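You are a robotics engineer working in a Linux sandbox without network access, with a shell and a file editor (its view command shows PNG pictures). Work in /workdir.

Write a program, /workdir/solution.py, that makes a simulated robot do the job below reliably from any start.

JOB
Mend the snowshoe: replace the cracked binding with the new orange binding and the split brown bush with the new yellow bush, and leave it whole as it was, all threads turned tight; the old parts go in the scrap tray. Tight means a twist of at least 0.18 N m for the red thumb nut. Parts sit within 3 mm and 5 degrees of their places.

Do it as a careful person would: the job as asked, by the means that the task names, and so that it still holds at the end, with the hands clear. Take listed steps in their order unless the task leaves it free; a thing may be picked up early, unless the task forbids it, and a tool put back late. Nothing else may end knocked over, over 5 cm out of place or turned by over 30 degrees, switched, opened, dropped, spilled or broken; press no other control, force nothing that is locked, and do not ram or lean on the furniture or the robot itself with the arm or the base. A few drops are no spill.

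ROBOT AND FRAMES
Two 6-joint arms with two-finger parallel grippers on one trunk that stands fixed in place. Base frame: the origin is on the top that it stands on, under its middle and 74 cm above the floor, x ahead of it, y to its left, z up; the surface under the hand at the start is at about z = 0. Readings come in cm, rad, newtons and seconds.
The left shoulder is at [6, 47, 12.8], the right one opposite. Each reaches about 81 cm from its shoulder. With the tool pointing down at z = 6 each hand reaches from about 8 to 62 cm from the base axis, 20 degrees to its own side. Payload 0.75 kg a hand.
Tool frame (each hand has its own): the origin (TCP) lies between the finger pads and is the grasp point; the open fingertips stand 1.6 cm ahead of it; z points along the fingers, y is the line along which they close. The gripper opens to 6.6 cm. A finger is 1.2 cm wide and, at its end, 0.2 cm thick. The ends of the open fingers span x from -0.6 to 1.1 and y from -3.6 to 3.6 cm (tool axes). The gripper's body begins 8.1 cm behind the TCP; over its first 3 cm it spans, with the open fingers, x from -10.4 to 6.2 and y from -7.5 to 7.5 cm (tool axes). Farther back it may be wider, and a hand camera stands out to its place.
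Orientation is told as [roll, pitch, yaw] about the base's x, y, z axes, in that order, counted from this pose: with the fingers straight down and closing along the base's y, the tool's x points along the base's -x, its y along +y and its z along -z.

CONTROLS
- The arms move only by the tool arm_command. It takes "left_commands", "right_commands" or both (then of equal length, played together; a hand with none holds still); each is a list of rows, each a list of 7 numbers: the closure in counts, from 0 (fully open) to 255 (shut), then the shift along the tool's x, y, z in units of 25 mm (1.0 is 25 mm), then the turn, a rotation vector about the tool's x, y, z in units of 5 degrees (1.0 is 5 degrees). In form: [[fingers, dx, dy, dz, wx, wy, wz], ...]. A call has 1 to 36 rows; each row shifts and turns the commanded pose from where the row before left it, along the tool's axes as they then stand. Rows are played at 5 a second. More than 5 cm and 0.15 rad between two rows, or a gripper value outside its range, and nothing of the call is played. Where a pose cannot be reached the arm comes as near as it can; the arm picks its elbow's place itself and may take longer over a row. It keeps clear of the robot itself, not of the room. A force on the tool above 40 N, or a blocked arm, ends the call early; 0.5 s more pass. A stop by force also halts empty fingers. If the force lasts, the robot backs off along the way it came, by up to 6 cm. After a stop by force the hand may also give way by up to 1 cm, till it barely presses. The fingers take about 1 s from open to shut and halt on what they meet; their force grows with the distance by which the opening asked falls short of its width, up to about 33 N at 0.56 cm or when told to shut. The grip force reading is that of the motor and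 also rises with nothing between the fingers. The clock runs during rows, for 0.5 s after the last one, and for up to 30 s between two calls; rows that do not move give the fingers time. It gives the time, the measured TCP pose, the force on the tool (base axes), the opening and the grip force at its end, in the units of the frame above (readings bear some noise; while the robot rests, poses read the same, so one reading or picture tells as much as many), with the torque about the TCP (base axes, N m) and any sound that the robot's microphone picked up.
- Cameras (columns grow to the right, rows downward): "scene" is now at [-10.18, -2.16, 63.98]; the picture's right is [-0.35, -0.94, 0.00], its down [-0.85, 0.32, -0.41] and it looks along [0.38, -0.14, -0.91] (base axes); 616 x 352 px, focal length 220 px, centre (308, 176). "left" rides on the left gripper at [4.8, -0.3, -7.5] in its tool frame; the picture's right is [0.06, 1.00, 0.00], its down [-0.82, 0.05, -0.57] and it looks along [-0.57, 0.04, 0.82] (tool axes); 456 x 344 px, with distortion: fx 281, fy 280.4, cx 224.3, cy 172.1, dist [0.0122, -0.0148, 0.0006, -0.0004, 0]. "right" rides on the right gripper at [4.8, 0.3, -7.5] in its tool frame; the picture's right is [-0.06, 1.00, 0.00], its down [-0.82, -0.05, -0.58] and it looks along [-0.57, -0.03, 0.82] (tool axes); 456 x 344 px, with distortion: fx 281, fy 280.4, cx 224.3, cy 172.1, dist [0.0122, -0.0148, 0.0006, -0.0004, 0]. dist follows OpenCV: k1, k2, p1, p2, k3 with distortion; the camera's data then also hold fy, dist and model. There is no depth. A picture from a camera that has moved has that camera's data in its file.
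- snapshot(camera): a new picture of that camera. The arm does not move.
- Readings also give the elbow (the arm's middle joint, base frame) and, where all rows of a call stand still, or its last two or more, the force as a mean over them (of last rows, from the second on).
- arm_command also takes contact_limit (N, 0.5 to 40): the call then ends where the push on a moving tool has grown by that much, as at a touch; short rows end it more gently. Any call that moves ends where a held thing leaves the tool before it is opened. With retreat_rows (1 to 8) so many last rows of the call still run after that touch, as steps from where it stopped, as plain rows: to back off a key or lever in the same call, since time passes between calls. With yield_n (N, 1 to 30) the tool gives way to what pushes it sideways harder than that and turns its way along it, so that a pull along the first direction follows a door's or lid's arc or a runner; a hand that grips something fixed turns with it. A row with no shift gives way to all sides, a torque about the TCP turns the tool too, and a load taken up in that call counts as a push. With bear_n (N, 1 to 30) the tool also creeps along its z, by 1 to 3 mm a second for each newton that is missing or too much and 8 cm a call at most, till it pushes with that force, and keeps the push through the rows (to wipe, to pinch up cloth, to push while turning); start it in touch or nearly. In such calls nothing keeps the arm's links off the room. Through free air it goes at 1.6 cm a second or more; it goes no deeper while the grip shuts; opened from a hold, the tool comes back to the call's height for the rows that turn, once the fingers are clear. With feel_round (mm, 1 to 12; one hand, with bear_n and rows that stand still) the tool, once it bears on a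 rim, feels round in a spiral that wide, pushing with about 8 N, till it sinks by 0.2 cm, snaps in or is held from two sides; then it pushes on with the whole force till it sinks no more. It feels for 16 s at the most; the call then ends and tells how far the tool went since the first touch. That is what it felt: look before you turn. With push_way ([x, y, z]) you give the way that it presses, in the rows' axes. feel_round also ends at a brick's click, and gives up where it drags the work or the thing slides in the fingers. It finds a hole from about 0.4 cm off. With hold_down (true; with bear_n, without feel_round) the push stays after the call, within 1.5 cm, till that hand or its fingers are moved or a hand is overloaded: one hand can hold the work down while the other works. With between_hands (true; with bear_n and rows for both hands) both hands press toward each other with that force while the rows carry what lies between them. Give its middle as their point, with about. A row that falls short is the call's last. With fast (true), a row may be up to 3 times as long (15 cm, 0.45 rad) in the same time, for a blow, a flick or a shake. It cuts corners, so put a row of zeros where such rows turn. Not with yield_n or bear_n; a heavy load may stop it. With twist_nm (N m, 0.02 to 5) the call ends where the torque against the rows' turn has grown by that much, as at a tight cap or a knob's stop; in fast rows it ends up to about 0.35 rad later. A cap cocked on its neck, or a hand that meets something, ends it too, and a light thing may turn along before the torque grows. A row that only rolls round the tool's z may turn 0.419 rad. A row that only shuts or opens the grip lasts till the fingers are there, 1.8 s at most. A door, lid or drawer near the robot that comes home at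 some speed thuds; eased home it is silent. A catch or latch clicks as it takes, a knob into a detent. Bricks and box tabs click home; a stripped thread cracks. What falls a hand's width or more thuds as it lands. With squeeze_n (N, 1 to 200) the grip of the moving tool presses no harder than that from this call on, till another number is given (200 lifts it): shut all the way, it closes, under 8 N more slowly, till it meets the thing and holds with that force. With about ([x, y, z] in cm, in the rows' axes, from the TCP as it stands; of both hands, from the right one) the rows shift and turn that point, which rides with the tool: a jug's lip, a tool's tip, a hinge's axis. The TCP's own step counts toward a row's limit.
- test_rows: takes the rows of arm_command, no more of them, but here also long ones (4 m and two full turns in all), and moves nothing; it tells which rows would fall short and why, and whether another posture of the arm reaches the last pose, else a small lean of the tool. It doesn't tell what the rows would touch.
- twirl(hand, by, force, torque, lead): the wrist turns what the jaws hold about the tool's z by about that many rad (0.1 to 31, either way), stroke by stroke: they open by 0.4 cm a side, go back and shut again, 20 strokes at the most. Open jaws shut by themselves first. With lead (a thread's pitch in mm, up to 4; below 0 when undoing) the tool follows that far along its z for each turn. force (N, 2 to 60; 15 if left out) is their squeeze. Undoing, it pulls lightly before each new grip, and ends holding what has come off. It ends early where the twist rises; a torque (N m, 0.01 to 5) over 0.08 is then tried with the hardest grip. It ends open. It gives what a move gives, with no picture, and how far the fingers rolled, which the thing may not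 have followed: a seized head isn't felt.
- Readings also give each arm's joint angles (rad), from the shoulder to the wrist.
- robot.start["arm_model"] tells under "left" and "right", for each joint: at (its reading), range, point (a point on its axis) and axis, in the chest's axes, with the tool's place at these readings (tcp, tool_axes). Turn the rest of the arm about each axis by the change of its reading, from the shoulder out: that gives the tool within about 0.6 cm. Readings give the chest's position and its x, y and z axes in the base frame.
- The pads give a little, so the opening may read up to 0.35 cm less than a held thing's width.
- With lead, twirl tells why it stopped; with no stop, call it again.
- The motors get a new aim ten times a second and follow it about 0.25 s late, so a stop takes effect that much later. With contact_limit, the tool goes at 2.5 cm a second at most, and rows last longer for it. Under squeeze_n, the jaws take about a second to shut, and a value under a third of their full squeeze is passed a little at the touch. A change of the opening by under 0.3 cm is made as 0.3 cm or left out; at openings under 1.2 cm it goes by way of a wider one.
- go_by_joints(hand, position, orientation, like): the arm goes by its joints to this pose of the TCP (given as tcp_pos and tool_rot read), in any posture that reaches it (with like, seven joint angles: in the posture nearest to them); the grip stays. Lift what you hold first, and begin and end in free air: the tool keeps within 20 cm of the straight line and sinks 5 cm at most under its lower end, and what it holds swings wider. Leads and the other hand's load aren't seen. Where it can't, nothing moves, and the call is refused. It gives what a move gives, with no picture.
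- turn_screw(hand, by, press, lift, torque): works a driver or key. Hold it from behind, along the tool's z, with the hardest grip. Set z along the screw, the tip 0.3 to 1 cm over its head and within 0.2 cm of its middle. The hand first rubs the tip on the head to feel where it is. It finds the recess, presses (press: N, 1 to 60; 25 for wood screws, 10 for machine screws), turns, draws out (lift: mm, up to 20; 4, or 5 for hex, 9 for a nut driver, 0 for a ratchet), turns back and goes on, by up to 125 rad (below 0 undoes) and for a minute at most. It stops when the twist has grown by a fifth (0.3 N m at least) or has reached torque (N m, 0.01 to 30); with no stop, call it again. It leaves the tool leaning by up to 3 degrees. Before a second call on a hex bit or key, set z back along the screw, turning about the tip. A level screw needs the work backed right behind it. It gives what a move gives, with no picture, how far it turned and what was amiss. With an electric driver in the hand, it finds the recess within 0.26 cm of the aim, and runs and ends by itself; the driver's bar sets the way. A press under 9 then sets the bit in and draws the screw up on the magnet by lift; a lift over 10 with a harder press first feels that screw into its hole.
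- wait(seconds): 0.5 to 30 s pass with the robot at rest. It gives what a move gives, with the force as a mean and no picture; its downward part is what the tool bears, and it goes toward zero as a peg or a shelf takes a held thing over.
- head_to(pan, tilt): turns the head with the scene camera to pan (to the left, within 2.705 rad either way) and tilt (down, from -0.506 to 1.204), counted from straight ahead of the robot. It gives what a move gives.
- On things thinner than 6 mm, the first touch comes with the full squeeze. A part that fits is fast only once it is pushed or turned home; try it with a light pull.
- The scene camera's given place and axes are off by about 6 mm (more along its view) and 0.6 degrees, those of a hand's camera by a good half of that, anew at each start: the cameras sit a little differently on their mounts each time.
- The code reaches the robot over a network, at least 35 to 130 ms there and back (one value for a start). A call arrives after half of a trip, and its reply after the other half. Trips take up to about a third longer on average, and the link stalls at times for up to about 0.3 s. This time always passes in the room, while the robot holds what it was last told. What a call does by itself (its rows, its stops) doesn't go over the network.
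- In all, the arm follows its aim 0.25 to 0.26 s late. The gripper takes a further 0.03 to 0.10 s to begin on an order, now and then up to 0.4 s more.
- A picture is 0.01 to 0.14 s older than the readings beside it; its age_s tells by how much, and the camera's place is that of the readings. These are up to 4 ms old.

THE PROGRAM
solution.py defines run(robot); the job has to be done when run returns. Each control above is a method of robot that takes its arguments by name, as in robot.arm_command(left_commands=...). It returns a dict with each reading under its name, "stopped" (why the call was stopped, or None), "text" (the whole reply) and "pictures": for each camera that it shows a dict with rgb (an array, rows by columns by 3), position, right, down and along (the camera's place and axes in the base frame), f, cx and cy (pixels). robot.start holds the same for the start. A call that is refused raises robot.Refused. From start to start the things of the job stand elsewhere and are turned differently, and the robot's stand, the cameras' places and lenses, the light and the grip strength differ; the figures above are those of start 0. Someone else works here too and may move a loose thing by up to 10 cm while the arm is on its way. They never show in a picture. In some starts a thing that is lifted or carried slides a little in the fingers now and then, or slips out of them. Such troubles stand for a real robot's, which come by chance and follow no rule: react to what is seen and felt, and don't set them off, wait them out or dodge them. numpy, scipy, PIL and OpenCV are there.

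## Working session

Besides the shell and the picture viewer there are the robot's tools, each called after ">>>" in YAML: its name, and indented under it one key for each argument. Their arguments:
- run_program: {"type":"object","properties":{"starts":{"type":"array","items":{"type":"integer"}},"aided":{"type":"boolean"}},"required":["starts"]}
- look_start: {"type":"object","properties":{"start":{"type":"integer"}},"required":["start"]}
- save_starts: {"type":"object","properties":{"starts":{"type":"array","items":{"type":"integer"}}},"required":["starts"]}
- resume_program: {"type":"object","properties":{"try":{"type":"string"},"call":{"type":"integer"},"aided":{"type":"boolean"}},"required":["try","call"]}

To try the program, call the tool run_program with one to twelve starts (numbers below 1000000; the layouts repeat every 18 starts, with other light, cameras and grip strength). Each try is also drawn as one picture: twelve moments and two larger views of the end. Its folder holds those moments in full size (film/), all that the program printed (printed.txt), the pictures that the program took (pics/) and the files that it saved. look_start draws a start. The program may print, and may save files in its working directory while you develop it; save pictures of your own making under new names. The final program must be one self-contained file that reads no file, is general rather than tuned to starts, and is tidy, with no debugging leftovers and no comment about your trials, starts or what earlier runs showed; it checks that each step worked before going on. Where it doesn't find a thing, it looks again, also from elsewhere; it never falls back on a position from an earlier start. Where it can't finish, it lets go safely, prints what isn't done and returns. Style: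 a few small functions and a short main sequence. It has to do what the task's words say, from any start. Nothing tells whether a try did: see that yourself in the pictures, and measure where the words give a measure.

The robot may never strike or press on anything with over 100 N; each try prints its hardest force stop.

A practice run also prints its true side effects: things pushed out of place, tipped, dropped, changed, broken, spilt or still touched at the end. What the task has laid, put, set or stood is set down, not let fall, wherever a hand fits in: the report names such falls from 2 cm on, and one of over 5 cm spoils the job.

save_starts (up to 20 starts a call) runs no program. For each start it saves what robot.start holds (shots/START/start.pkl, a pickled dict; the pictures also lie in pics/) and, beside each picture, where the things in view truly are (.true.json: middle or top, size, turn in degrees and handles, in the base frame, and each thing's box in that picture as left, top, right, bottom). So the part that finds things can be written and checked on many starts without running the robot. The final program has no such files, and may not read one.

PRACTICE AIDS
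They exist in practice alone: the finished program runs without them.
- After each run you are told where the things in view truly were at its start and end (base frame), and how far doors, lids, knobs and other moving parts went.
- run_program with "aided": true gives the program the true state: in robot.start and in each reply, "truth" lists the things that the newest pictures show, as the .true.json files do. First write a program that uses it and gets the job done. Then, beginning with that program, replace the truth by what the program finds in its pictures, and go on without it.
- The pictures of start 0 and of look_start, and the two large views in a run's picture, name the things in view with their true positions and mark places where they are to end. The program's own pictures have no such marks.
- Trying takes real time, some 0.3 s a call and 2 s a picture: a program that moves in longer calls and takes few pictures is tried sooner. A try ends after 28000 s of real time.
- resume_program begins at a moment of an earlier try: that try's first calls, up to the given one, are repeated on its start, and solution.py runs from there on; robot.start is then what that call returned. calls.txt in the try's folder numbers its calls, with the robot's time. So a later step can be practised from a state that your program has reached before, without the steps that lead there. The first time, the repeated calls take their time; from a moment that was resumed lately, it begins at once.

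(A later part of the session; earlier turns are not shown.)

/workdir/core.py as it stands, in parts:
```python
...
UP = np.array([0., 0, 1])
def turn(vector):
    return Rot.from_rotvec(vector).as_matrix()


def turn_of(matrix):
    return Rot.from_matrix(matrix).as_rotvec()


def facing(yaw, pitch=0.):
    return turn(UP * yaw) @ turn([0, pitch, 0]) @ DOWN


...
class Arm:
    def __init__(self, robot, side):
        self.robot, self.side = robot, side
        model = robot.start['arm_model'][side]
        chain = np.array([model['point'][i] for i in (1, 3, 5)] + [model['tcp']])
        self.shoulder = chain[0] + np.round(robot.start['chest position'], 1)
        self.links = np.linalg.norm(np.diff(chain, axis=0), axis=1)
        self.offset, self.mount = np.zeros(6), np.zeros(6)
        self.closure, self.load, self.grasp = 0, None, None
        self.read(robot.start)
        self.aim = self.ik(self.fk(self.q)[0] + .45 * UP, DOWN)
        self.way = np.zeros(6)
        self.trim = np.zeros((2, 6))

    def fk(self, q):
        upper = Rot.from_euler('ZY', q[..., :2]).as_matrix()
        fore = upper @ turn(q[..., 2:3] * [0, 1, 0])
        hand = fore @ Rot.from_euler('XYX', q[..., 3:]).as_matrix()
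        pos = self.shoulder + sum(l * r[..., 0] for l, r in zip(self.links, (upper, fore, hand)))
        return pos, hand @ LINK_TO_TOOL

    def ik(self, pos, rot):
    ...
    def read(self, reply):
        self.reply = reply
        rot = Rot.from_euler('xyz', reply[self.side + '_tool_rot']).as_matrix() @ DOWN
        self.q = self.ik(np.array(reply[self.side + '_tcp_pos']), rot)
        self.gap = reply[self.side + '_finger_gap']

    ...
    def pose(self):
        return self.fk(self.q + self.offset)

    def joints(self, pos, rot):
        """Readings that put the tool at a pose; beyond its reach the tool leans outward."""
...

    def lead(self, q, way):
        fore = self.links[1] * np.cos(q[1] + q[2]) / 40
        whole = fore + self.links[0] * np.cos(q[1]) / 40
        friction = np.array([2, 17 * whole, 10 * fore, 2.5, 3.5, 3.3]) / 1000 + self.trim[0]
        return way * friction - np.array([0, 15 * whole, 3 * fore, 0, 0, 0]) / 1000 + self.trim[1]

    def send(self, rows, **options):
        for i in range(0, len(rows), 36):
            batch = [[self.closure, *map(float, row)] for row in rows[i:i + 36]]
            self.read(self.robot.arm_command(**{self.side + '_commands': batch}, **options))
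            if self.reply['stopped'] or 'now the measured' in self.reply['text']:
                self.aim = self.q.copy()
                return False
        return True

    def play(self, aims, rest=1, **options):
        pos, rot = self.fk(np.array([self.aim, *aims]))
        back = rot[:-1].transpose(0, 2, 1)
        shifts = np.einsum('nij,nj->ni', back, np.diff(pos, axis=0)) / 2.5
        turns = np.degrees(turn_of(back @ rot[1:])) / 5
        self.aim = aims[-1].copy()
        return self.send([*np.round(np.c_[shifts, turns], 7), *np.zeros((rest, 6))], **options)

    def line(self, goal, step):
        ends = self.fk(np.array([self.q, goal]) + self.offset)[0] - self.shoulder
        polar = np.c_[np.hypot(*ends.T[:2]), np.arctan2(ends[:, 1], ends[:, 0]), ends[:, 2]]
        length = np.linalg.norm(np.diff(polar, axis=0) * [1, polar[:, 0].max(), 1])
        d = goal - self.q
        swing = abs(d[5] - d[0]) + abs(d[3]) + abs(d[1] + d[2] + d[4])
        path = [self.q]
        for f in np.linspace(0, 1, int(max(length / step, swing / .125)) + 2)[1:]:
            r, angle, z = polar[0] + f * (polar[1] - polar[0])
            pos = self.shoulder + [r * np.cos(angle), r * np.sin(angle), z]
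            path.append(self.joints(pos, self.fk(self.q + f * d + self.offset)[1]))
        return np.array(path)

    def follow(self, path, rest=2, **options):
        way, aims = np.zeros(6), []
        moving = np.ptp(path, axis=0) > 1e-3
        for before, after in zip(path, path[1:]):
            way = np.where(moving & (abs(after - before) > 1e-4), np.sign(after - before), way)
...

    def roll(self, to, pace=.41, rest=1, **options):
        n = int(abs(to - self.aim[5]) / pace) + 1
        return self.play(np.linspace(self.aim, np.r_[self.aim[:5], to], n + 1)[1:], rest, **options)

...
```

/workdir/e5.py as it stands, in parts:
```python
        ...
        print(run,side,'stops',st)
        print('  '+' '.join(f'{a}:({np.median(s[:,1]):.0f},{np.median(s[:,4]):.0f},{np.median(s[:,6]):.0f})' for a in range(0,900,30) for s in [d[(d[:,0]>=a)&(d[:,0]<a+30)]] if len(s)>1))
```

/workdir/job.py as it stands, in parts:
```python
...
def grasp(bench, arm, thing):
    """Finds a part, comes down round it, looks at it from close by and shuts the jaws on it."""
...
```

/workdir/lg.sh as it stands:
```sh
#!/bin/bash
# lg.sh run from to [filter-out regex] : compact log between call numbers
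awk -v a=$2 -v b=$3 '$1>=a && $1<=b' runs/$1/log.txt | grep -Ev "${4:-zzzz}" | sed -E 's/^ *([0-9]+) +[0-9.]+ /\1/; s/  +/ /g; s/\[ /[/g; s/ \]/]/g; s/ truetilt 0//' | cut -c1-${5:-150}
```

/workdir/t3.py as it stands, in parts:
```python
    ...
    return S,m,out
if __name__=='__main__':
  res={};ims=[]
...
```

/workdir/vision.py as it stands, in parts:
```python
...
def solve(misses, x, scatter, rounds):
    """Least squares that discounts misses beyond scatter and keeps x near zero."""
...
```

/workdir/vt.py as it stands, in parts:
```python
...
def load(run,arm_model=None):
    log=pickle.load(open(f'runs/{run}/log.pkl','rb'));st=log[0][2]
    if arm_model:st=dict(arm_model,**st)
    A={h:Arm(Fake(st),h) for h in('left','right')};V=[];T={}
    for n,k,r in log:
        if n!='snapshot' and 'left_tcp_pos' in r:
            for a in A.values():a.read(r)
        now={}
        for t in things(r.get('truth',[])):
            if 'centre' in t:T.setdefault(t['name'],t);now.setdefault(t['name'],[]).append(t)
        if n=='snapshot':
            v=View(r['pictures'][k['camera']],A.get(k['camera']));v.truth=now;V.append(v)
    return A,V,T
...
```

```bash
cd /workdir && cat > integ.py <<'E'
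import pickle,sys,numpy as np
from core import *
np.set_printoptions(precision=1,suppress=True,linewidth=200)
class Rb: pass
def arm_of(run,side):
    st=pickle.load(open('shots/4/start.pkl','rb')); r=Rb(); r.start=st; return Arm(r,side)
def replay(run,side,dec,stop=680):
    log,_=pickle.load(open(f'runs/{run}/log.pkl','rb'));a=arm_of(run,side)
    first=[r for n,_,k,r in log if side+'_tcp_pos' in r][0]
    out=[];pos=None
    st=pickle.load(open(f'runs/{run}/ck0.pkl','rb'))[1]['arms'][side=='right']
    pos,rot=a.fk(st['aim'])
    for n,name,k,r in log:
        if n>stop: break
        if name!='arm_command' or side+'_commands' not in k: continue
        for row in np.round(k[side+'_commands'],dec):
            pos=pos+rot@row[1:4]*2.5; rot=rot@turn(np.radians(5*row[4:]))
        a.read(r); out.append([n,*(1000*(a.ik(pos,rot)-a.q))])
    return np.array(out)
if __name__=='__main__':
  for run in ('018_start4','018_start3'):
    for dec in (7,4,3,2):
        d=replay(run,'right',dec)
        print(run,dec,' '.join(f'({np.median(s[:,1]):.0f},{np.median(s[:,4]):.0f},{np.median(s[:,6]):.0f})' for a in range(0,680,50) for s in [d[(d[:,0]>=a)&(d[:,0]<a+50)]] if len(s)>1))
E
python3 integ.py
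```

```text
018_start4 7 (-2,3,-1) (-1,4,1) (-0,4,7) (-1,4,11) (-1,4,18) (-13,-3,17) (-3,5,19) (-0,6,21) (-1,6,21) (-5,3,18) (-5,5,18) (-4,6,18) (-2,6,21) (-2,7,21)
018_start4 4 (-2,3,-1) (-1,4,1) (-0,4,7) (-1,4,12) (-1,4,18) (-12,-4,17) (-3,5,20) (-0,6,21) (-1,6,22) (-5,3,19) (-5,5,18) (-4,6,18) (-2,6,21) (-2,7,21)
018_start4 3 (-2,4,-1) (-1,5,2) (-1,5,7) (-1,5,12) (-1,5,18) (-16,-1,14) (-4,5,20) (0,6,22) (-1,6,22) (-5,3,19) (-5,5,19) (-4,6,19) (-2,5,21) (-2,6,21)
018_start4 2 (-1,2,2) (1,3,-3) (-4,13,-20) (-5,13,-25) (-10,13,-43) (-32,15,-56) (-3,7,-42) (-15,5,-55) (-16,15,-61) (-12,13,-54) (-15,15,-59) (-21,18,-65) (-19,12,-68) (-20,14,-77)
018_start3 7 (-1,7,-3) (0,10,-0) (-1,9,4) (-1,9,9) (-1,9,13) (-1,9,17) (-0,10,22) (38,11,53) (-3,10,22) (-4,10,22) (-4,10,20)
018_start3 4 (-1,7,-3) (0,10,0) (-1,9,4) (-1,9,10) (-1,9,13) (-1,9,18) (-0,10,22) (39,12,55) (-3,10,22) (-4,10,22) (-4,10,21)
018_start3 3 (-1,7,-3) (0,10,-1) (-1,9,5) (-1,9,12) (-1,9,15) (-1,8,20) (-1,10,24) (40,12,59) (-4,10,24) (-5,10,23) (-4,9,22)
018_start3 2 (-3,6,-10) (-4,5,-16) (-5,1,-12) (-5,-0,-12) (-8,-2,3) (-5,-2,11) (-1,-13,24) (41,-14,78) (2,-17,38) (2,-21,39) (6,-21,42)
```

```bash
cd /workdir && ./lg.sh 018_start17 610 645 'search|shut' 140 | tail -22; echo ------; ./lg.sh 018_start3 434 500 'search' 140 | head -70
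```

```text
610 roll r [25.43 -19.31 5.65] tilt[0.4 -0.7] q5=2.90 e=[-9 15 -8 2 3 5] Fz=3.0 Tz=0.07 gap=2.48
613 roll r [25.51 -19.32 5.66] tilt[0.6 -0.7] q5=-2.90 e=[-8 3 -9 6 5 -5] Fz=-1.5 Tz=-0.09 gap=3.67
614 ct r [25.33 -19.41 5.64] tilt[0.2 -0.9] q5=-2.90 e=[-10 4 -11 9 8 -6] Fz=-2.8 Tz=0.01 gap=3.67 miss [-0.1 -0.7 11.3]
618 roll r [25.42 -19.33 5.57] tilt[0.4 -0.7] q5=2.90 e=[-11 16 -9 5 5 -3] Fz=3.0 Tz=-0.01 gap=2.33
621 roll r [25.48 -19.35 5.53] tilt[0.6 -0.8] q5=-2.88 e=[-10 2 -10 9 5 -16] Fz=1.2 Tz=-0.07 gap=3.63
622 ct r [25.34 -19.32 5.53] tilt[0.1 -0.8] q5=-2.89 e=[-8 3 -8 3 8 0] Fz=-1.9 Tz=0.02 gap=3.63 miss [-0. 0.2 10.2]
626 !! stopped in row 18 (right hand): the torque grew by the amount asked; the commanded pose is now the measured one
626 roll r [25.35 -19.36 5.48] tilt[0. -0.9] q5=0.34 e=[0 0 0 0 0 0] Fz=2.1 Tz=-0.27 gap=2.31
628 roll r [25.49 -19.49 5.48] tilt[-0.1 -0.9] q5=0.36 e=[-2 3 -9 0 2 45] Fz=0.1 Tz=0.39 gap=2.31
629 roll r [25.49 -19.49 5.48] tilt[-0.2 -0.8] q5=0.43 e=[-1 3 -9 -1 2 51] Fz=-0.5 Tz=0.43 gap=2.31
632 fit nut 0.20 [25.41 -19.51 4.24] [0. 0. -9.9] err [-6.9 0.9 5.9]
632 raised Trouble('a nut jams before it is down')
632 Traceback (most recent call last):
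632 put_aside left
634 mv l [34.25 1.38 13.59] tilt[2. -3.2] q5=-2.41 e=[-1 30 -5 1 1 -1] Fz=-9.8 Tz=0.04 gap=4.58 miss [-2.5 -2.1 25.9]
635 mv l [34.02 47.59 24.45] tilt[-0.6 -3.9] q5=0.08 e=[-78 1 4 71 4 -76] Fz=5.5 Tz=0.13 gap=4.58 miss [0.2 5.9 -3.5]
635 put_aside right
637 mv r [25.97 -19.56 10.94] tilt[-0.6 -1.1] q5=0.38 e=[-5 -25 -4 4 -2 11] Fz=-8.8 Tz=0.02 gap=4.49 miss [2.5 0.6 -0.6]
638 mv r [34.37 -46.91 24.68] tilt[-0.2 0.9] q5=-0.06 e=[-1 -25 -5 -10 7 13] Fz=-9.8 Tz=-0.06 gap=4.49 miss [3.7 0.9 -1.2]
------
434 mv l [34.16 47.2 24.79] tilt[0.2 0.] q5=0.02 e=[-12 -27 -6 1 3 -5] Fz=-7.8 Tz=0.03 gap=6.58 miss [1.6 2. -0.1]
434 ===== 5 fit_new_binding
434 hold_shoe
435 mv l [30.68 20.93 10.93] tilt[0.1 0.1] q5=-2.39 e=[-4 3 -11 -2 -5 -9] Fz=-0.7 Tz=-0.02 gap=6.58 miss [-1.2 0. -0.7]
437 mv l [30.67 20.86 3.88] tilt[-0. 0.] q5=-2.39 e=[2 3 6 1 -8 -6] Fz=4.4 Tz=0.01 gap=1.43 miss [-1.3 -0.7 0.3]
438 mv l [30.85 20.8 2.91] tilt[0.4 -0.5] q5=-2.38 e=[0 25 12 1 -25 -14] Fz=29.5 Tz=-0.13 gap=1.54 miss [0.5 -1.3 9.6]
438 sight_shoe right
439 mv r [22.95 -1.83 13.35] tilt[0.1 -0.1] q5=1.17 e=[-3 3 -23 7 4 22] Fz=-4.7 Tz=0.04 gap=4.56 miss [-3.4 -0.8 3.5]
441 fit snowshoe 0.29 [31.27 -1.63 0.01] [0. 0. 1.2] err [3.9 1.7 0.1]
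441 mount orange binding
441 grasp right orange binding
441 find right orange binding
442 mv r [15.24 -32.76 15.2] tilt[0.2 0.] q5=-0.06 e=[45 -12 0 11 4 66] Fz=3.7 Tz=-0.05 gap=6.58 miss [7.6 -5. 2.]
443 fit orange binding 0.53 [18.23 -24.96 -0.05] [0. 0. 158.4] err [6.2 0.9 -0.5]
444 mv r [17.03 -30.13 11.12] tilt[0.6 0.6] q5=-1.78 e=[39 4 -5 11 9 55] Fz=7.8 Tz=-0.07 gap=6.58 miss [7.1 -3.3 1.2]
446 mv r [16.91 -30.24 7.01] tilt[0.6 0.5] q5=-1.77 e=[40 10 -15 13 16 52] Fz=7.3 Tz=-0.06 gap=4.56 miss [5.9 -4.4 -0.4]
447 fit orange binding 0.36 [18.12 -24.81 -0.1] [0.3 0. 158.8] err [5.1 2.5 -1.]
448 mv r [16.9 -29.97 5.71] tilt[0.3 0.] q5=-1.78 e=[40 4 0 17 -2 57] Fz=6.3 Tz=0.09 gap=4.56 miss [6.6 -2.9 2.3]
451 ct r [16.91 -29.99 5.88] tilt[-4.1 2.6] q5=-1.85 e=[36 -8 -14 16 14 52] Fz=-2.2 Tz=-0.01 gap=4.56 miss [6.6 -3.1 4.]
453 shut r [17.54 -30.27 5.94] tilt[-3.9 2.8] q5=-1.89 e=[40 -7 -11 7 9 62] Fz=1.3 Tz=-0.02 gap=1.74
453 slip_on right [31.27 -1.63 2. 0. 0. 0.02]
454 mv r [18.04 -30.39 13.23] tilt[-3.7 2.8] q5=-1.88 e=[32 -22 -14 7 7 60] Fz=-11.0 Tz=-0.02 gap=1.74 miss [5. -1.2 1.3]
455 mv r [29.03 3.67 12.66] tilt[4.7 -1.2] q5=1.20 e=[-2 19 -65 9 33 24] Fz=-7.5 Tz=0.04 gap=1.74 miss [-7.1 0.5 -4.4]
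456 mv r [29.27 3.51 11.09] tilt[4.5 -1.7] q5=1.20 e=[-7 12 -38 13 22 22] Fz=4.6 Tz=-0.05 gap=1.74 miss [-4.7 -1.2 -6.7]
457 fit orange binding 0.38 [30.66 -1.8 5.23] [-0.6 -0. 0.7] err [4.6 1. 1.3]
458 mv r [29.34 3.73 10.66] tilt[4.6 -1.4] q5=1.20 e=[-9 8 -35 13 16 14] Fz=3.4 Tz=-0.05 gap=1.74 miss [-4.9 1.2 -2.1]
463 ct r [29.22 3.75 10.32] tilt[9. -2.4] q5=1.23 e=[-1 -13 -31 12 20 27] Fz=10.6 Tz=-0.03 gap=1.74 miss [-6.1 1.4 -5.5]
464 mv r [29.25 3.6 10.08] tilt[4.7 -1.2] q5=1.20 e=[-9 21 -54 13 28 20] Fz=-1.9 Tz=0.09 gap=1.76 miss [-5.7 -0.1 -0.9]
466 fit orange binding 0.32 [30.52 -1.64 4.29] [-0.3 -1.2 -2.] err [6.7 3.5 -1.1] truetilt 6
467 mv r [29.09 3.63 9.89] tilt[4.7 1.1] q5=1.15 e=[-4 2 -24 17 18 16] Fz=14.7 Tz=-0.06 gap=1.79 miss [-0.9 0.8 22.]
469 sight_shoe right
470 mv r [28.62 3.65 10.97] tilt[4.8 1.] q5=1.15 e=[-4 -35 -43 10 21 20] Fz=-7.7 Tz=0.04 gap=4.48 miss [-4.4 -0.1 -0.3]
471 mv r [22.64 -1.86 13.1] tilt[0. -0.4] q5=1.18 e=[-5 -33 -19 11 7 20] Fz=2.1 Tz=0.02 gap=4.48 miss [-6.3 -0.6 1.]
473 fit snowshoe 0.21 [31.29 -1.65 -0.01] [0. 0. 1.1] err [4.1 1.5 -0.1]
473 fit orange binding 0.19 [31.04 -1.98 2.42] [0. 0. -2.] err [13.2 -0.9 -16.8] truetilt 12
473 put_aside right
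473 grasp right orange binding
473 find right orange binding
474 mv r [27.86 -5.52 15.1] tilt[-0.1 -0.2] q5=-0.01 e=[0 -39 -7 10 7 26] Fz=-0.2 Tz=-0.03 gap=6.58 miss [-0. 0.2 1.]
475 fit orange binding 0.42 [30.39 -1.39 3.02] [0. 0. -1.5] err [6.7 5.1 -10.8] truetilt 12
476 mv r [30.27 3.91 11.21] tilt[0.1 -0.3] q5=1.14 e=[-2 8 -44 11 24 25] Fz=-6.5 Tz=0.04 gap=6.58 miss [-2.5 1. -4.1]
478 mv r [30.15 3.84 9.85] tilt[0.1 -0.2] q5=1.14 e=[-8 -36 -39 12 27 22] Fz=3.9 Tz=0.01 gap=4.48 miss [-3.8 0.3 -2.7]
479 fit orange binding 0.23 [30.39 -1.22 3.67] [0.3 -1.2 -0.5] err [6.7 6.8 -4.3] truetilt 12
480 mv r [29.91 3.98 9.39] tilt[0.9 -0.1] q5=1.13 e=[-4 -45 -13 5 4 19] Fz=2.4 Tz=-0.03 gap=4.48 miss [-4.2 0.2 0.9]
483 ct r [30.27 3.97 9.07] tilt[4. -1.] q5=1.15 e=[-2 -18 -29 11 17 23] Fz=1.4 Tz=0.03 gap=4.48 miss [-0.6 0.1 -2.3]
485 shut r [30.2 3.98 9.05] tilt[4.1 -1.2] q5=1.15 e=[-1 -19 -26 11 15 26] Fz=-0.2 Tz=0.06 gap=1.68
485 slip_on right [31.29 -1.65 2. 0. 0. 0.02]
486 mv r [30. 3.96 12.82] tilt[4. -1.4] q5=1.14 e=[-2 12 -54 6 26 21] Fz=-7.8 Tz=0.01 gap=1.68 miss [-2. -0.2 -2.8]
487 mv r [30.7 3.6 12.89] tilt[3.2 -1.3] q5=1.10 e=[-8 24 -76 12 40 15] Fz=-8.3 Tz=-0.02 gap=1.68 miss [-3.5 0.3 -2.1]
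488 mv r [30.67 3.62 11.07] tilt[2.9 -1.6] q5=1.10 e=[-10 -40 -26 11 16 15] Fz=4.3 Tz=-0.01 gap=1.68 miss [-3.8 0.6 0.]
489 fit orange binding 0.21 [31.06 -1.6 5.83] [-0.4 -0.2 3.4] err [6. 6. -2.7] truetilt 13
490 mv r [30.77 3.48 10.07] tilt[2.6 -1.7] q5=1.14 e=[-8 -37 -38 11 20 20] Fz=2.5 Tz=0.02 gap=1.68 miss [-3.6 -0.6 -1.6]
495 ct r [30.84 3.63 9.29] tilt[4.9 -2.3] q5=1.16 e=[-3 -15 -33 9 18 19] Fz=-1.6 Tz=0.01 gap=1.68 miss [-2.8 0.9 -9.3]
496 mv r [30.85 3.58 9.11] tilt[2.9 -1.7] q5=1.14 e=[-10 13 -59 16 33 13] Fz=1.5 Tz=-0.07 gap=1.65 miss [-2.7 0.4 -4.1]
498 fit orange binding 0.18 [31.17 -1.54 3.89] [-0.2 -0.3 1.8] err [7.3 6.6 -3.1] truetilt 13
499 mv r [30.86 4.02 9.] tilt[3.1 -0.1] q5=1.15 e=[-9 32 4 14 0 25] Fz=27.8 Tz=0.06 gap=1.65 miss [-1.3 3.4 18.4]
```

```bash
cd /workdir && ./lg.sh 018_start17 190 200 'search' 190; ./lg.sh 018_start17 30 640 | grep -E 'fit (nut|snowshoe)|raised' | cut -c1-110 | tail -32; ls runs/018_start17/pics | tail -3
```

```text
190 mv r [37.93 -19.49 5.54] tilt[0.1 0.3] q5=2.85 e=[-3 -7 4 1 3 16] Fz=5.6 Tz=0.11 gap=4.56 miss [0.8 2.2 1.4]
193 ct r [37.86 -19.69 5.42] tilt[0.1 -0.4] q5=2.86 e=[-2 -24 -8 0 12 9] Fz=-4.6 Tz=-0.09 gap=3.65 miss [0. 0.2 17.2]
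195 shut r [37.83 -19.67 5.42] tilt[0.1 -0.4] q5=2.86 e=[-2 -24 -8 2 7 11] Fz=-0.4 Tz=0.0 gap=2.33
196 !! stopped in row 7 (right hand): the held thing left the tool; the commanded pose is now the measured one
196 roll r [37.65 -19.36 5.5] tilt[0.2 0.] q5=0.61 e=[0 0 0 0 0 0] Fz=2.8 Tz=0.05 gap=0.0
198 roll r [37.56 -19.26 5.56] tilt[0.1 -0.1] q5=2.90 e=[-4 0 2 1 -4 -2] Fz=2.3 Tz=-0.01 gap=3.59
30 fit snowshoe 0.30 [31.8 -19.64 0.12] [-0.4 0.1 0.4] err [-2. -1.4 1.2]
32 fit snowshoe 0.19 [31.72 -19.57 -0.11] [0.3 0.1 0.5] err [-2.8 -0.7 -1.1]
43 fit snowshoe 0.25 [31.64 -19.6 0.01] [0. 0. -0.1] err [-3.6 0. 0.1]
108 fit nut 0.98 [26.08 -19.74 4.37] [0. 0. -0.1] err [-4.2 -0.4 1.2]
112 fit snowshoe 0.25 [31.93 -19.71 -0.] [0. 0. 0.4] err [-3.7 -0.1 -0.]
131 fit snowshoe 0.25 [31.92 -19.71 -0.01] [0. 0. 0.4] err [-3.8 -0.1 -0.1]
183 raised Missed('the jaws did not shut on the nut')
187 fit snowshoe 0.26 [32.05 -19.79 0.02] [0. 0. 0.7] err [-4.3 0.1 0.2]
204 raised Missed('the jaws did not shut on the nut')
208 fit snowshoe 0.27 [31.2 -19.95 0.04] [0. 0. -9.] err [-3.8 -0.1 0.4]
262 fit nut 1.00 [36.79 -20.91 4.38] [0. 0. -9.] err [-4.1 -0.1 1.3]
266 fit snowshoe 0.25 [31.09 -20.02 0.04] [0. 0. -9.5] err [-3.9 -0.8 0.4]
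283 fit snowshoe 0.26 [31.09 -19.99 0.02] [0. 0. -9.4] err [-3.9 -0.4 0.2]
285 fit snowshoe 0.25 [31.1 -20. 0.03] [0. 0. -9.5] err [-3.8 -0.6 0.3]
306 fit snowshoe 0.26 [31.04 -20.04 0.05] [0. 0. -9.5] err [-3.6 -0.1 0.5]
349 fit snowshoe 0.25 [31.02 -20.08 0.03] [0. 0. -9.4] err [-4.6 -0.3 0.3]
396 fit snowshoe 0.27 [31.04 -20.13 0.05] [0. 0. -9.5] err [-4.4 -0.9 0.5]
425 fit snowshoe 0.26 [31.03 -20.14 0.04] [0. 0. -9.7] err [-3.7 -0.1 0.4]
431 raised Missed('the new bush is not under the hand')
511 fit snowshoe 0.23 [31.06 -20.32 0.02] [0. 0. -10.] err [-3.5 0.1 0.2]
541 fit snowshoe 0.26 [31.09 -20.34 0.04] [0. 0. -9.9] err [-3.1 -0.1 0.4]
543 fit nut 1.00 [17.22 -27.21 0.12] [0.9 -0.6 0.2] err [-2.8 -0.1 0.7]
547 fit nut 1.00 [17.11 -27.2 0.21] [0.9 -0.6 0.2] err [-3.9 -0. 1.6]
555 fit nut 0.73 [25.42 -19.29 5.68] [-0.2 -0.2 -9.3] err [-3.8 0.1 1.3] truetilt 1
562 fit nut 0.69 [25.33 -19.32 4.4] [0.3 -0.5 -9.4] err [-3.7 -0.2 1.5]
569 fit snowshoe 0.25 [31.1 -20.34 0.03] [0. 0. -9.9] err [-3. -0.1 0.3]
569 fit nut 0.93 [25.34 -19.34 4.51] [0. 0. -9.9] err [-3.6 -0.4 2.6]
632 fit nut 0.20 [25.41 -19.51 4.24] [0. 0. -9.9] err [-6.9 0.9 5.9]
632 raised Trouble('a nut jams before it is down')
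623_right.png
688_right.json
688_right.png
```

```bash
cd /workdir && ./lg.sh 018_start17 131 262 'search|ct r' 140 | cut -c1-100; python3 - <<'E'
import pickle,numpy as np
log,views=pickle.load(open('runs/018_start17/log.pkl','rb'))
for n,name,k,r in log:
    if n in (187,195,196,197,208) and 'truth' in r:
        tr=r['truth'];tr=tr if isinstance(tr,list) else tr['things']
        print(n,[(t['name'][:9],t['centre'],t.get('yaw')) for t in tr if 'nut' in t['name'] or 'snowshoe' in t['name']], r.get('left_tcp_pos'), r.get('left_contact_force'), r.get('right_contact_force'))
E
```

```text
131 fit snowshoe 0.25 [31.92 -19.71 -0.01] [0. 0. 0.4] err [-3.8 -0.1 -0.1]
132 mv r [37.79 -19.57 10.96] tilt[0.1 -0.1] q5=2.86 e=[-5 -7 -17 4 14 9] Fz=-4.3 Tz=0.01 gap=6.59 m
134 mv r [37.92 -19.54 5.43] tilt[0.3 0.1] q5=2.86 e=[-4 -8 1 3 6 2] Fz=7.0 Tz=0.01 gap=4.49 miss [2
139 shut r [37.73 -19.58 5.52] tilt[-0.2 -0.5] q5=2.86 e=[-3 -21 -8 1 7 6] Fz=0.5 Tz=0.04 gap=2.44
140 roll r [37.88 -19.62 5.59] tilt[-0. -0.4] q5=-2.90 e=[0 -21 -6 3 8 1] Fz=-0.2 Tz=-0.12 gap=2.31
142 roll r [37.78 -19.58 5.61] tilt[-0.2 -0.5] q5=2.88 e=[-2 -21 -6 2 4 16] Fz=-1.1 Tz=0.1 gap=3.59
146 shut r [37.79 -19.55 6.03] tilt[-0.6 -0.9] q5=2.89 e=[-2 -22 -8 -1 8 6] Fz=-0.3 Tz=0.02 gap=2.46
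147 roll r [37.93 -19.57 6.09] tilt[-0.2 -0.9] q5=-2.91 e=[-2 -21 -7 4 11 5] Fz=2.1 Tz=0.0 gap=2.35
149 roll r [37.84 -19.62 6.08] tilt[-0.4 -1.] q5=2.89 e=[-2 -20 -8 3 8 9] Fz=-0.3 Tz=0.02 gap=3.65
153 shut r [37.77 -19.6 6.23] tilt[-0.8 -1.2] q5=2.89 e=[-2 -22 -6 1 7 5] Fz=0.3 Tz=0.03 gap=2.46
154 roll r [37.89 -19.64 6.27] tilt[-0.5 -1.3] q5=-2.90 e=[-2 -21 -7 7 10 4] Fz=1.6 Tz=0.0 gap=2.42
156 roll r [37.8 -19.54 6.28] tilt[-0.7 -1.2] q5=2.89 e=[-3 -22 -5 3 8 14] Fz=-2.8 Tz=0.05 gap=3.61
159 shut r [37.79 -19.61 6.36] tilt[-0.7 -1.5] q5=2.89 e=[-2 -21 -10 1 10 7] Fz=-1.1 Tz=-0.02 gap=2.
160 roll r [37.85 -19.62 6.42] tilt[-0.6 -1.6] q5=-2.90 e=[-2 -22 -7 4 6 5] Fz=0.2 Tz=0.01 gap=2.31
162 roll r [37.86 -19.58 6.46] tilt[-0.7 -1.6] q5=2.89 e=[-2 -23 -4 3 3 11] Fz=-1.2 Tz=-0.01 gap=3.5
165 shut r [37.84 -19.63 6.66] tilt[-0.9 -1.8] q5=2.88 e=[-1 -22 -7 1 7 9] Fz=0.5 Tz=0.06 gap=2.46
166 roll r [37.93 -19.58 6.74] tilt[-0.7 -1.7] q5=-2.90 e=[-1 -22 -5 2 9 2] Fz=0.2 Tz=-0.12 gap=2.31
168 roll r [37.9 -19.56 6.74] tilt[-0.7 -1.8] q5=2.89 e=[-2 -22 -5 4 7 14] Fz=0.5 Tz=-0.01 gap=3.61
171 shut r [37.72 -19.69 6.81] tilt[-1.3 -2.1] q5=2.87 e=[0 -21 -10 -1 9 16] Fz=0.0 Tz=0.0 gap=2.48
172 roll r [37.74 -19.67 6.86] tilt[-1.2 -2.3] q5=-2.91 e=[-2 -22 -8 3 7 6] Fz=0.1 Tz=0.0 gap=2.48
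174 roll r [37.74 -19.67 6.86] tilt[-1.2 -2.3] q5=2.88 e=[-2 -23 -7 2 6 23] Fz=-2.4 Tz=0.07 gap=3.67
176 shut r [37.8 -19.59 7.] tilt[-1.1 -2.2] q5=2.87 e=[-2 -21 -7 1 7 17] Fz=-0.3 Tz=-0.06 gap=2.31
177 roll r [37.99 -19.59 7.07] tilt[-0.8 -2.] q5=-2.91 e=[0 -21 -5 4 11 8] Fz=4.2 Tz=0.03 gap=2.31
179 roll r [37.91 -19.58 7.08] tilt[-0.9 -2.2] q5=2.88 e=[-1 -21 -4 3 7 19] Fz=1.8 Tz=0.05 gap=3.59
182 shut r [37.9 -19.37 7.66] tilt[-0.8 -1.8] q5=2.87 e=[-3 -14 -2 -3 10 13] Fz=2.5 Tz=-0.05 gap=0.0
183 raised Missed('the jaws did not shut on the nut')
183 put_aside right
183 unscrew nut
183 sight_shoe right
184 mv r [37.9 -19.26 10.92] tilt[-0.9 -2.2] q5=2.86 e=[-6 -46 -11 3 10 7] Fz=-9.9 Tz=-0.04 gap=4.56
185 mv r [23.94 -19.89 12.88] tilt[-0. -0.1] q5=0.93 e=[3 -32 -7 5 7 14] Fz=1.0 Tz=-0.04 gap=4.56 mi
187 fit snowshoe 0.26 [32.05 -19.79 0.02] [0. 0. 0.7] err [-4.3 0.1 0.2]
188 mv r [37.88 -19.68 11.13] tilt[-0.1 -0.2] q5=2.85 e=[-4 -8 -10 3 4 19] Fz=-1.1 Tz=0.02 gap=6.55 
190 mv r [37.93 -19.49 5.54] tilt[0.1 0.3] q5=2.85 e=[-3 -7 4 1 3 16] Fz=5.6 Tz=0.11 gap=4.56 miss [
195 shut r [37.83 -19.67 5.42] tilt[0.1 -0.4] q5=2.86 e=[-2 -24 -8 2 7 11] Fz=-0.4 Tz=0.0 gap=2.33
196 !! stopped in row 7 (right hand): the held thing left the tool; the commanded pose is now the me
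196 roll r [37.65 -19.36 5.5] tilt[0.2 0.] q5=0.61 e=[0 0 0 0 0 0] Fz=2.8 Tz=0.05 gap=0.0
198 roll r [37.56 -19.26 5.56] tilt[0.1 -0.1] q5=2.90 e=[-4 0 2 1 -4 -2] Fz=2.3 Tz=-0.01 gap=3.59
203 shut r [37.71 -19.8 5.93] tilt[0.5 -1.9] q5=2.96 e=[-1 -22 -3 0 -4 -6] Fz=0.6 Tz=0.0 gap=1.7
204 raised Missed('the jaws did not shut on the nut')
204 put_aside right
204 unscrew nut
204 sight_shoe right
205 mv r [37.75 -19.76 11.84] tilt[1.2 -1.4] q5=2.97 e=[0 -25 -8 5 2 -4] Fz=-9.2 Tz=0.07 gap=4.51 mi
206 mv r [24.03 -19.74 13.66] tilt[0.4 0.5] q5=0.95 e=[-2 -18 11 5 -8 -14] Fz=0.4 Tz=0.03 gap=4.51 m
208 fit snowshoe 0.27 [31.2 -19.95 0.04] [0. 0. -9.] err [-3.8 -0.1 0.4]
209 mv r [36.85 -20.91 11.82] tilt[0.4 0.5] q5=2.87 e=[-4 14 -9 0 -3 0] Fz=-3.7 Tz=0.03 gap=6.59 mis
211 mv r [36.99 -20.76 6.09] tilt[0.3 0.4] q5=2.86 e=[-2 12 11 -3 -11 -5] Fz=6.5 Tz=-0.02 gap=4.49 m
217 shut r [36.88 -20.88 6.09] tilt[0. -0.] q5=2.90 e=[-2 -12 -2 4 0 -6] Fz=0.2 Tz=-0.01 gap=2.48
218 roll r [36.83 -20.86 6.11] tilt[-0.1 0.1] q5=-2.89 e=[-2 -12 -2 1 -2 -14] Fz=-1.6 Tz=-0.07 gap=2
220 roll r [36.85 -20.88 6.09] tilt[-0.2 0.] q5=2.90 e=[-2 -13 -1 1 -3 -1] Fz=-5.8 Tz=-0.04 gap=3.57
224 shut r [36.93 -20.82 6.11] tilt[0.2 0.2] q5=2.92 e=[-3 -12 -3 4 1 -5] Fz=0.5 Tz=0.04 gap=2.35
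225 roll r [36.9 -20.86 6.12] tilt[-0.1 0.2] q5=-2.89 e=[0 -12 -2 -1 -4 -5] Fz=-0.8 Tz=-0.01 gap=2.3
227 roll r [36.87 -20.82 6.12] tilt[0. 0.1] q5=2.90 e=[-3 -12 -3 3 -2 -1] Fz=-1.6 Tz=0.07 gap=3.65
230 shut r [36.83 -20.91 6.16] tilt[-0.2 -0.2] q5=2.91 e=[-3 -12 -1 2 -5 -2] Fz=0.8 Tz=0.05 gap=2.44
231 roll r [36.85 -20.83 6.17] tilt[-0.1 -0.1] q5=-2.89 e=[-4 -12 -1 2 -2 -14] Fz=-0.1 Tz=-0.06 gap=
233 roll r [36.85 -20.85 6.17] tilt[-0.2 0.] q5=2.89 e=[-2 -13 0 -1 -3 9] Fz=-5.0 Tz=0.05 gap=3.63
236 shut r [36.88 -20.9 6.21] tilt[0. -0.2] q5=2.91 e=[-3 -12 -3 5 1 -5] Fz=0.4 Tz=-0.04 gap=2.48
237 roll r [36.86 -20.86 6.22] tilt[-0.2 -0.1] q5=-2.89 e=[-2 -13 -1 1 -1 -11] Fz=-0.2 Tz=-0.01 gap=
239 roll r [36.85 -20.86 6.24] tilt[-0.2 -0.1] q5=2.89 e=[-2 -12 -1 0 -1 6] Fz=-5.3 Tz=0.0 gap=3.57
242 shut r [36.88 -20.9 6.24] tilt[-0.2 -0.] q5=2.90 e=[0 -12 -2 0 -3 2] Fz=-0.7 Tz=-0.01 gap=2.31
243 roll r [36.88 -20.9 6.25] tilt[-0.2 -0.] q5=-2.90 e=[0 -12 -2 -1 -3 2] Fz=-0.2 Tz=-0.05 gap=2.31
245 roll r [36.9 -20.92 6.25] tilt[-0.1 -0.1] q5=2.90 e=[-1 -12 -2 3 -2 0] Fz=-4.4 Tz=-0.01 gap=3.59
247 shut r [36.88 -20.89 6.25] tilt[-0.2 -0.1] q5=2.90 e=[-2 -13 -1 0 0 3] Fz=-0.1 Tz=0.08 gap=2.48
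248 roll r [36.88 -20.9 6.25] tilt[-0.2 -0.1] q5=-2.90 e=[-2 -13 -1 0 0 1] Fz=-0.5 Tz=0.01 gap=2.48
250 roll r [36.84 -20.92 6.25] tilt[-0.3 -0.3] q5=2.90 e=[-3 -14 0 2 -4 1] Fz=-3.0 Tz=-0.03 gap=3.67
253 shut r [36.93 -20.8 6.27] tilt[0.2 -0.1] q5=2.90 e=[-4 -12 -2 4 2 1] Fz=1.1 Tz=0.01 gap=2.42
254 roll r [36.93 -20.9 6.26] tilt[-0.1 -0.1] q5=-2.90 e=[0 -12 -3 0 -1 -2] Fz=-0.4 Tz=-0.06 gap=2.3
256 roll r [36.89 -20.91 6.26] tilt[-0.2 -0.2] q5=2.89 e=[-1 -13 -2 1 -4 7] Fz=-2.3 Tz=-0.02 gap=3.5
258 shut r [36.8 -20.93 6.25] tilt[-0.4 -0.4] q5=2.90 e=[-2 -13 -2 1 -3 2] Fz=-0.2 Tz=-0.01 gap=2.37
259 roll r [36.8 -20.91 6.29] tilt[-0.3 -0.3] q5=-2.90 e=[-3 -12 -2 1 -3 -3] Fz=-0.3 Tz=-0.05 gap=2.
262 fit nut 1.00 [36.79 -20.91 4.38] [0. 0. -9.] err [-4.1 -0.1 1.3]
262 park nut
262 grasp right nut
262 sight_shoe right
187 [('red thumb', [38.2, -19.7, 5.0], 26.0), ('red thumb', [17.5, -27.2, 0.8], 24.0), ('blue snow', [32.4, -15.2, 2.5], -89.0), ('snowshoe ', [59.5, -11.3, 13.3], -77.0)] None None None
195 [('red thumb', [38.2, -19.7, 5.0], 26.0), ('red thumb', [17.5, -27.2, 0.8], 24.0), ('blue snow', [32.4, -15.2, 2.5], -89.0), ('snowshoe ', [59.5, -11.3, 13.3], -77.0)] [31.85, 2.51, 3.34] [5.6, -8.3, 14.7] [-7.6, -5.1, -0.4]
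196 [('red thumb', [40.1, -19.6, 5.0], 30.0), ('red thumb', [17.5, -27.2, 0.8], 24.0), ('blue snow', [33.9, -15.5, 2.5], -85.0), ('snowshoe ', [59.5, -11.3, 13.3], -77.0)] [31.81, 2.36, 3.38] [-1.2, 4.0, 2.2] [5.8, 5.6, 2.8]
197 [('red thumb', [40.1, -19.6, 5.0], 30.0), ('red thumb', [17.5, -27.2, 0.8], 24.0), ('blue snow', [33.9, -15.5, 2.5], -85.0), ('snowshoe ', [59.5, -11.3, 13.3], -77.0)] [31.81, 2.36, 3.38] [-1.8, 3.1, 1.4] [-1.2, -1.5, -1.1]
208 [('red thumb', [37.3, -20.8, 5.0], -40.0), ('red thumb', [17.5, -27.2, 0.8], 24.0), ('blue snow', [32.3, -15.4, 2.5], -99.0), ('snowshoe ', [59.5, -11.3, 13.3], -77.0)] None None None
```

```bash
cd /workdir && cp core.py core_v1.py && cp job.py job_v1.py
python3 - <<'E'
import re
s=open('core.py').read()
a=s.index('    def lead(');b=s.index('    def roll(')
new='''    def lead(self, q, way):
        """How far the command has to run ahead of joints that go a way, against their friction and their load."""
        fore = self.links[1] * np.cos(q[1] + q[2]) / 40
        whole = fore + self.links[0] * np.cos(q[1]) / 40
        return (way * np.array([2, 17 * whole, 10 * fore, 2.5, 3.5, 3.3]) - [0, 15 * whole, 3 * fore, 0, 0, 0]) / 1000

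    def send(self, rows, **options):
        for i in range(0, len(rows), 36):
            batch = [[self.closure, *map(float, row)] for row in rows[i:i + 36]]
            reply = self.robot.arm_command(**{self.side + '_commands': batch}, **options)
            stopped = reply['stopped'] or 'now the measured' in reply['text']
            for arm in (self, self.other):
                arm.read(reply)
                if stopped:
                    arm.aim = arm.q.copy()
            if stopped:
                return False
        return True

    def play(self, aims, rest=1, **options):
        pos, rot = self.fk(np.array([self.aim, *aims]))
        back = rot[:-1].transpose(0, 2, 1)
        shifts = np.einsum('nij,nj->ni', back, np.diff(pos, axis=0)) / 2.5
        turns = np.degrees(turn_of(back @ rot[1:])) / 5
        self.aim = aims[-1].copy()
        return self.send([*np.round(np.c_[shifts, turns], 7), *np.zeros((rest, 6))], **options)

    def line(self, goal, step):
        ends = self.fk(np.array([self.q, goal]) + self.offset)[0] - self.shoulder
        polar = np.c_[np.hypot(*ends.T[:2]), np.arctan2(ends[:, 1], ends[:, 0]), ends[:, 2]]
        length = np.linalg.norm(np.diff(polar, axis=0) * [1, polar[:, 0].max(), 1])
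        d = goal - self.q
        swing = abs(d[5] - d[0]) + abs(d[3]) + abs(d[1] + d[2] + d[4])
        path = [self.q]
        for f in np.linspace(0, 1, int(max(length / step, swing / .125)) + 2)[1:]:
            r, angle, z = polar[0] + f * (polar[1] - polar[0])
            pos = self.shoulder + [r * np.cos(angle), r * np.sin(angle), z]
            path.append(self.joints(pos, self.fk(self.q + f * d + self.offset)[1]))
        return np.array(path)

    def follow(self, path, rest=2, free=True, **options):
        """Leads the joints along a path. In free air, where they end also tells where the command truly stands."""
        way, aims = np.zeros(6), []
        moving = np.ptp(path, axis=0) > 5e-4
        for before, after in zip(path, path[1:]):
            way = np.where(moving & (abs(after - before) > 5e-5), np.sign(after - before), way)
            aims += [np.where(way, q + self.lead(q, way), self.aim) for q in ([after] if aims else [before, after])]
        self.way = way
        done = self.play(aims, rest, **options)
        if done and free:
            self.aim += self.gain * abs(way) * (self.q - path[-1])
        return done

    def move(self, pos, rot, step=3., **options):
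        return self.follow(self.line(self.joints(pos, rot), step), **options)

    def centre(self, pos, rot, lever=0., tol=.04, tries=5):
        """Trims with the wrist alone, till the held thing or the TCP is over its place; lever weighs its yaw."""
        point = self.grasp[1] if self.load else np.zeros(3)

        def miss(q):
            here, axes = self.fk(q + self.offset)
            return np.r_[(here - pos + (axes - rot) @ point)[:2], lever * turn_of(axes @ rot.T)[2]]
        for _ in range(tries):
            off = miss(self.q)
            if np.linalg.norm(off) < tol:
                break
            slope = np.array([miss(self.q + nudge) - off for nudge in 1e-3 * np.eye(6)[3:]]).T / 1e-3
            change = np.linalg.solve(slope.T @ slope + .1 * np.eye(3), -slope.T @ off)
            self.follow(np.array([self.q, self.q + np.r_[0, 0, 0, change]]), 1)

    def sink(self, by, **options):
        """Lowers the hand with the shoulder alone, so that the other joints stay as they were trimmed."""
        angle = by / np.linalg.norm((self.pose[0] - self.shoulder)[:2])
        return self.follow(self.q + np.outer(np.linspace(0, angle, int(abs(by) / .25) + 2), np.eye(6)[1]), **options)

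    def relax(self):
        """Takes the strain off the joints, so that the hand neither presses nor creeps."""
        self.play([self.q + self.lead(self.q, 0)], 0)

'''
s=s[:a]+new+s[b:]
s=s.replace("        self.trim = np.zeros((2, 6))\n","        self.gain = .6\n")
open('core.py','w').write(s)
E
cat > solution.py <<'E'
import pickle
from core import *
def run(robot):
    L,R=Arm(robot,'left'),Arm(robot,'right');L.other,R.other=R,L
    rng=np.random.default_rng(int(1000*abs(R.q[0]))%1000)
    rec=[];raw={}
    def hook(a):
        f=a.follow;p=a.play
        raw[a.side]=list(a.fk(a.aim))
        def play(aims,*x,**k):
            p0,r0=a.fk(a.aim);p1,r1=a.fk(aims[-1]);P,Q=raw[a.side]
            raw[a.side]=[P+Q@r0.T@(p1-p0),Q@r0.T@r1]
            return p(aims,*x,**k)
        def follow(path,*x,**k):
            out=f(path,*x,**k)
            rec.append((tag[0],a.side,path[0],path[-1],a.way.copy(),a.q.copy(),a.ik(*raw[a.side]),a.reply[a.side+'_contact_force'],out));return out
        a.follow=follow;a.play=play
    tag=['']
    hook(L);hook(R)
    tag[0]='park';L.move([34,47,25],facing(0));R.move([34,-47,25],facing(0))
    for a,n in ((R,12),(L,3)):
        for i in range(n):
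            s=1 if a is L else -1
            r,az=rng.uniform(24,55),rng.uniform(.3,1.2)
            pos=np.r_[a.shoulder[:2]+r*np.array([np.cos(az),-s*np.sin(az)]),11.5]
            rot=facing(-s*az+rng.uniform(-2.5,2.5))
            tag[0]='fly';a.move(pos+4*UP,rot)
            tag[0]='down1';a.move(pos+1.5*UP,rot,1.2)
            tag[0]='down2';a.move(pos+.7*UP,rot,.4)
            q=a.q.copy();a.read(robot.wait(seconds=3));rec.append(('creep',a.side,q,q,a.way*0,a.q.copy(),a.ik(*raw[a.side]),a.reply[a.side+'_contact_force'],1))
            tag[0]='centre';a.centre(pos,rot,6*(i%2),tries=6)
            rec.append(('centred',a.side,q,a.joints(np.r_[pos[:2],a.pose[0][2]],rot),a.way*0,a.q.copy(),a.ik(*raw[a.side]),a.reply[a.side+'_contact_force'],1))
            tag[0]='sink';a.sink(.7)
            tag[0]='up';a.move(pos+4*UP,rot,1.2)
        tag[0]='park';a.move([34,47*s,25],facing(0))
    pickle.dump(rec,open('rec.pkl','wb'))
E
```

```text
(no output)
```

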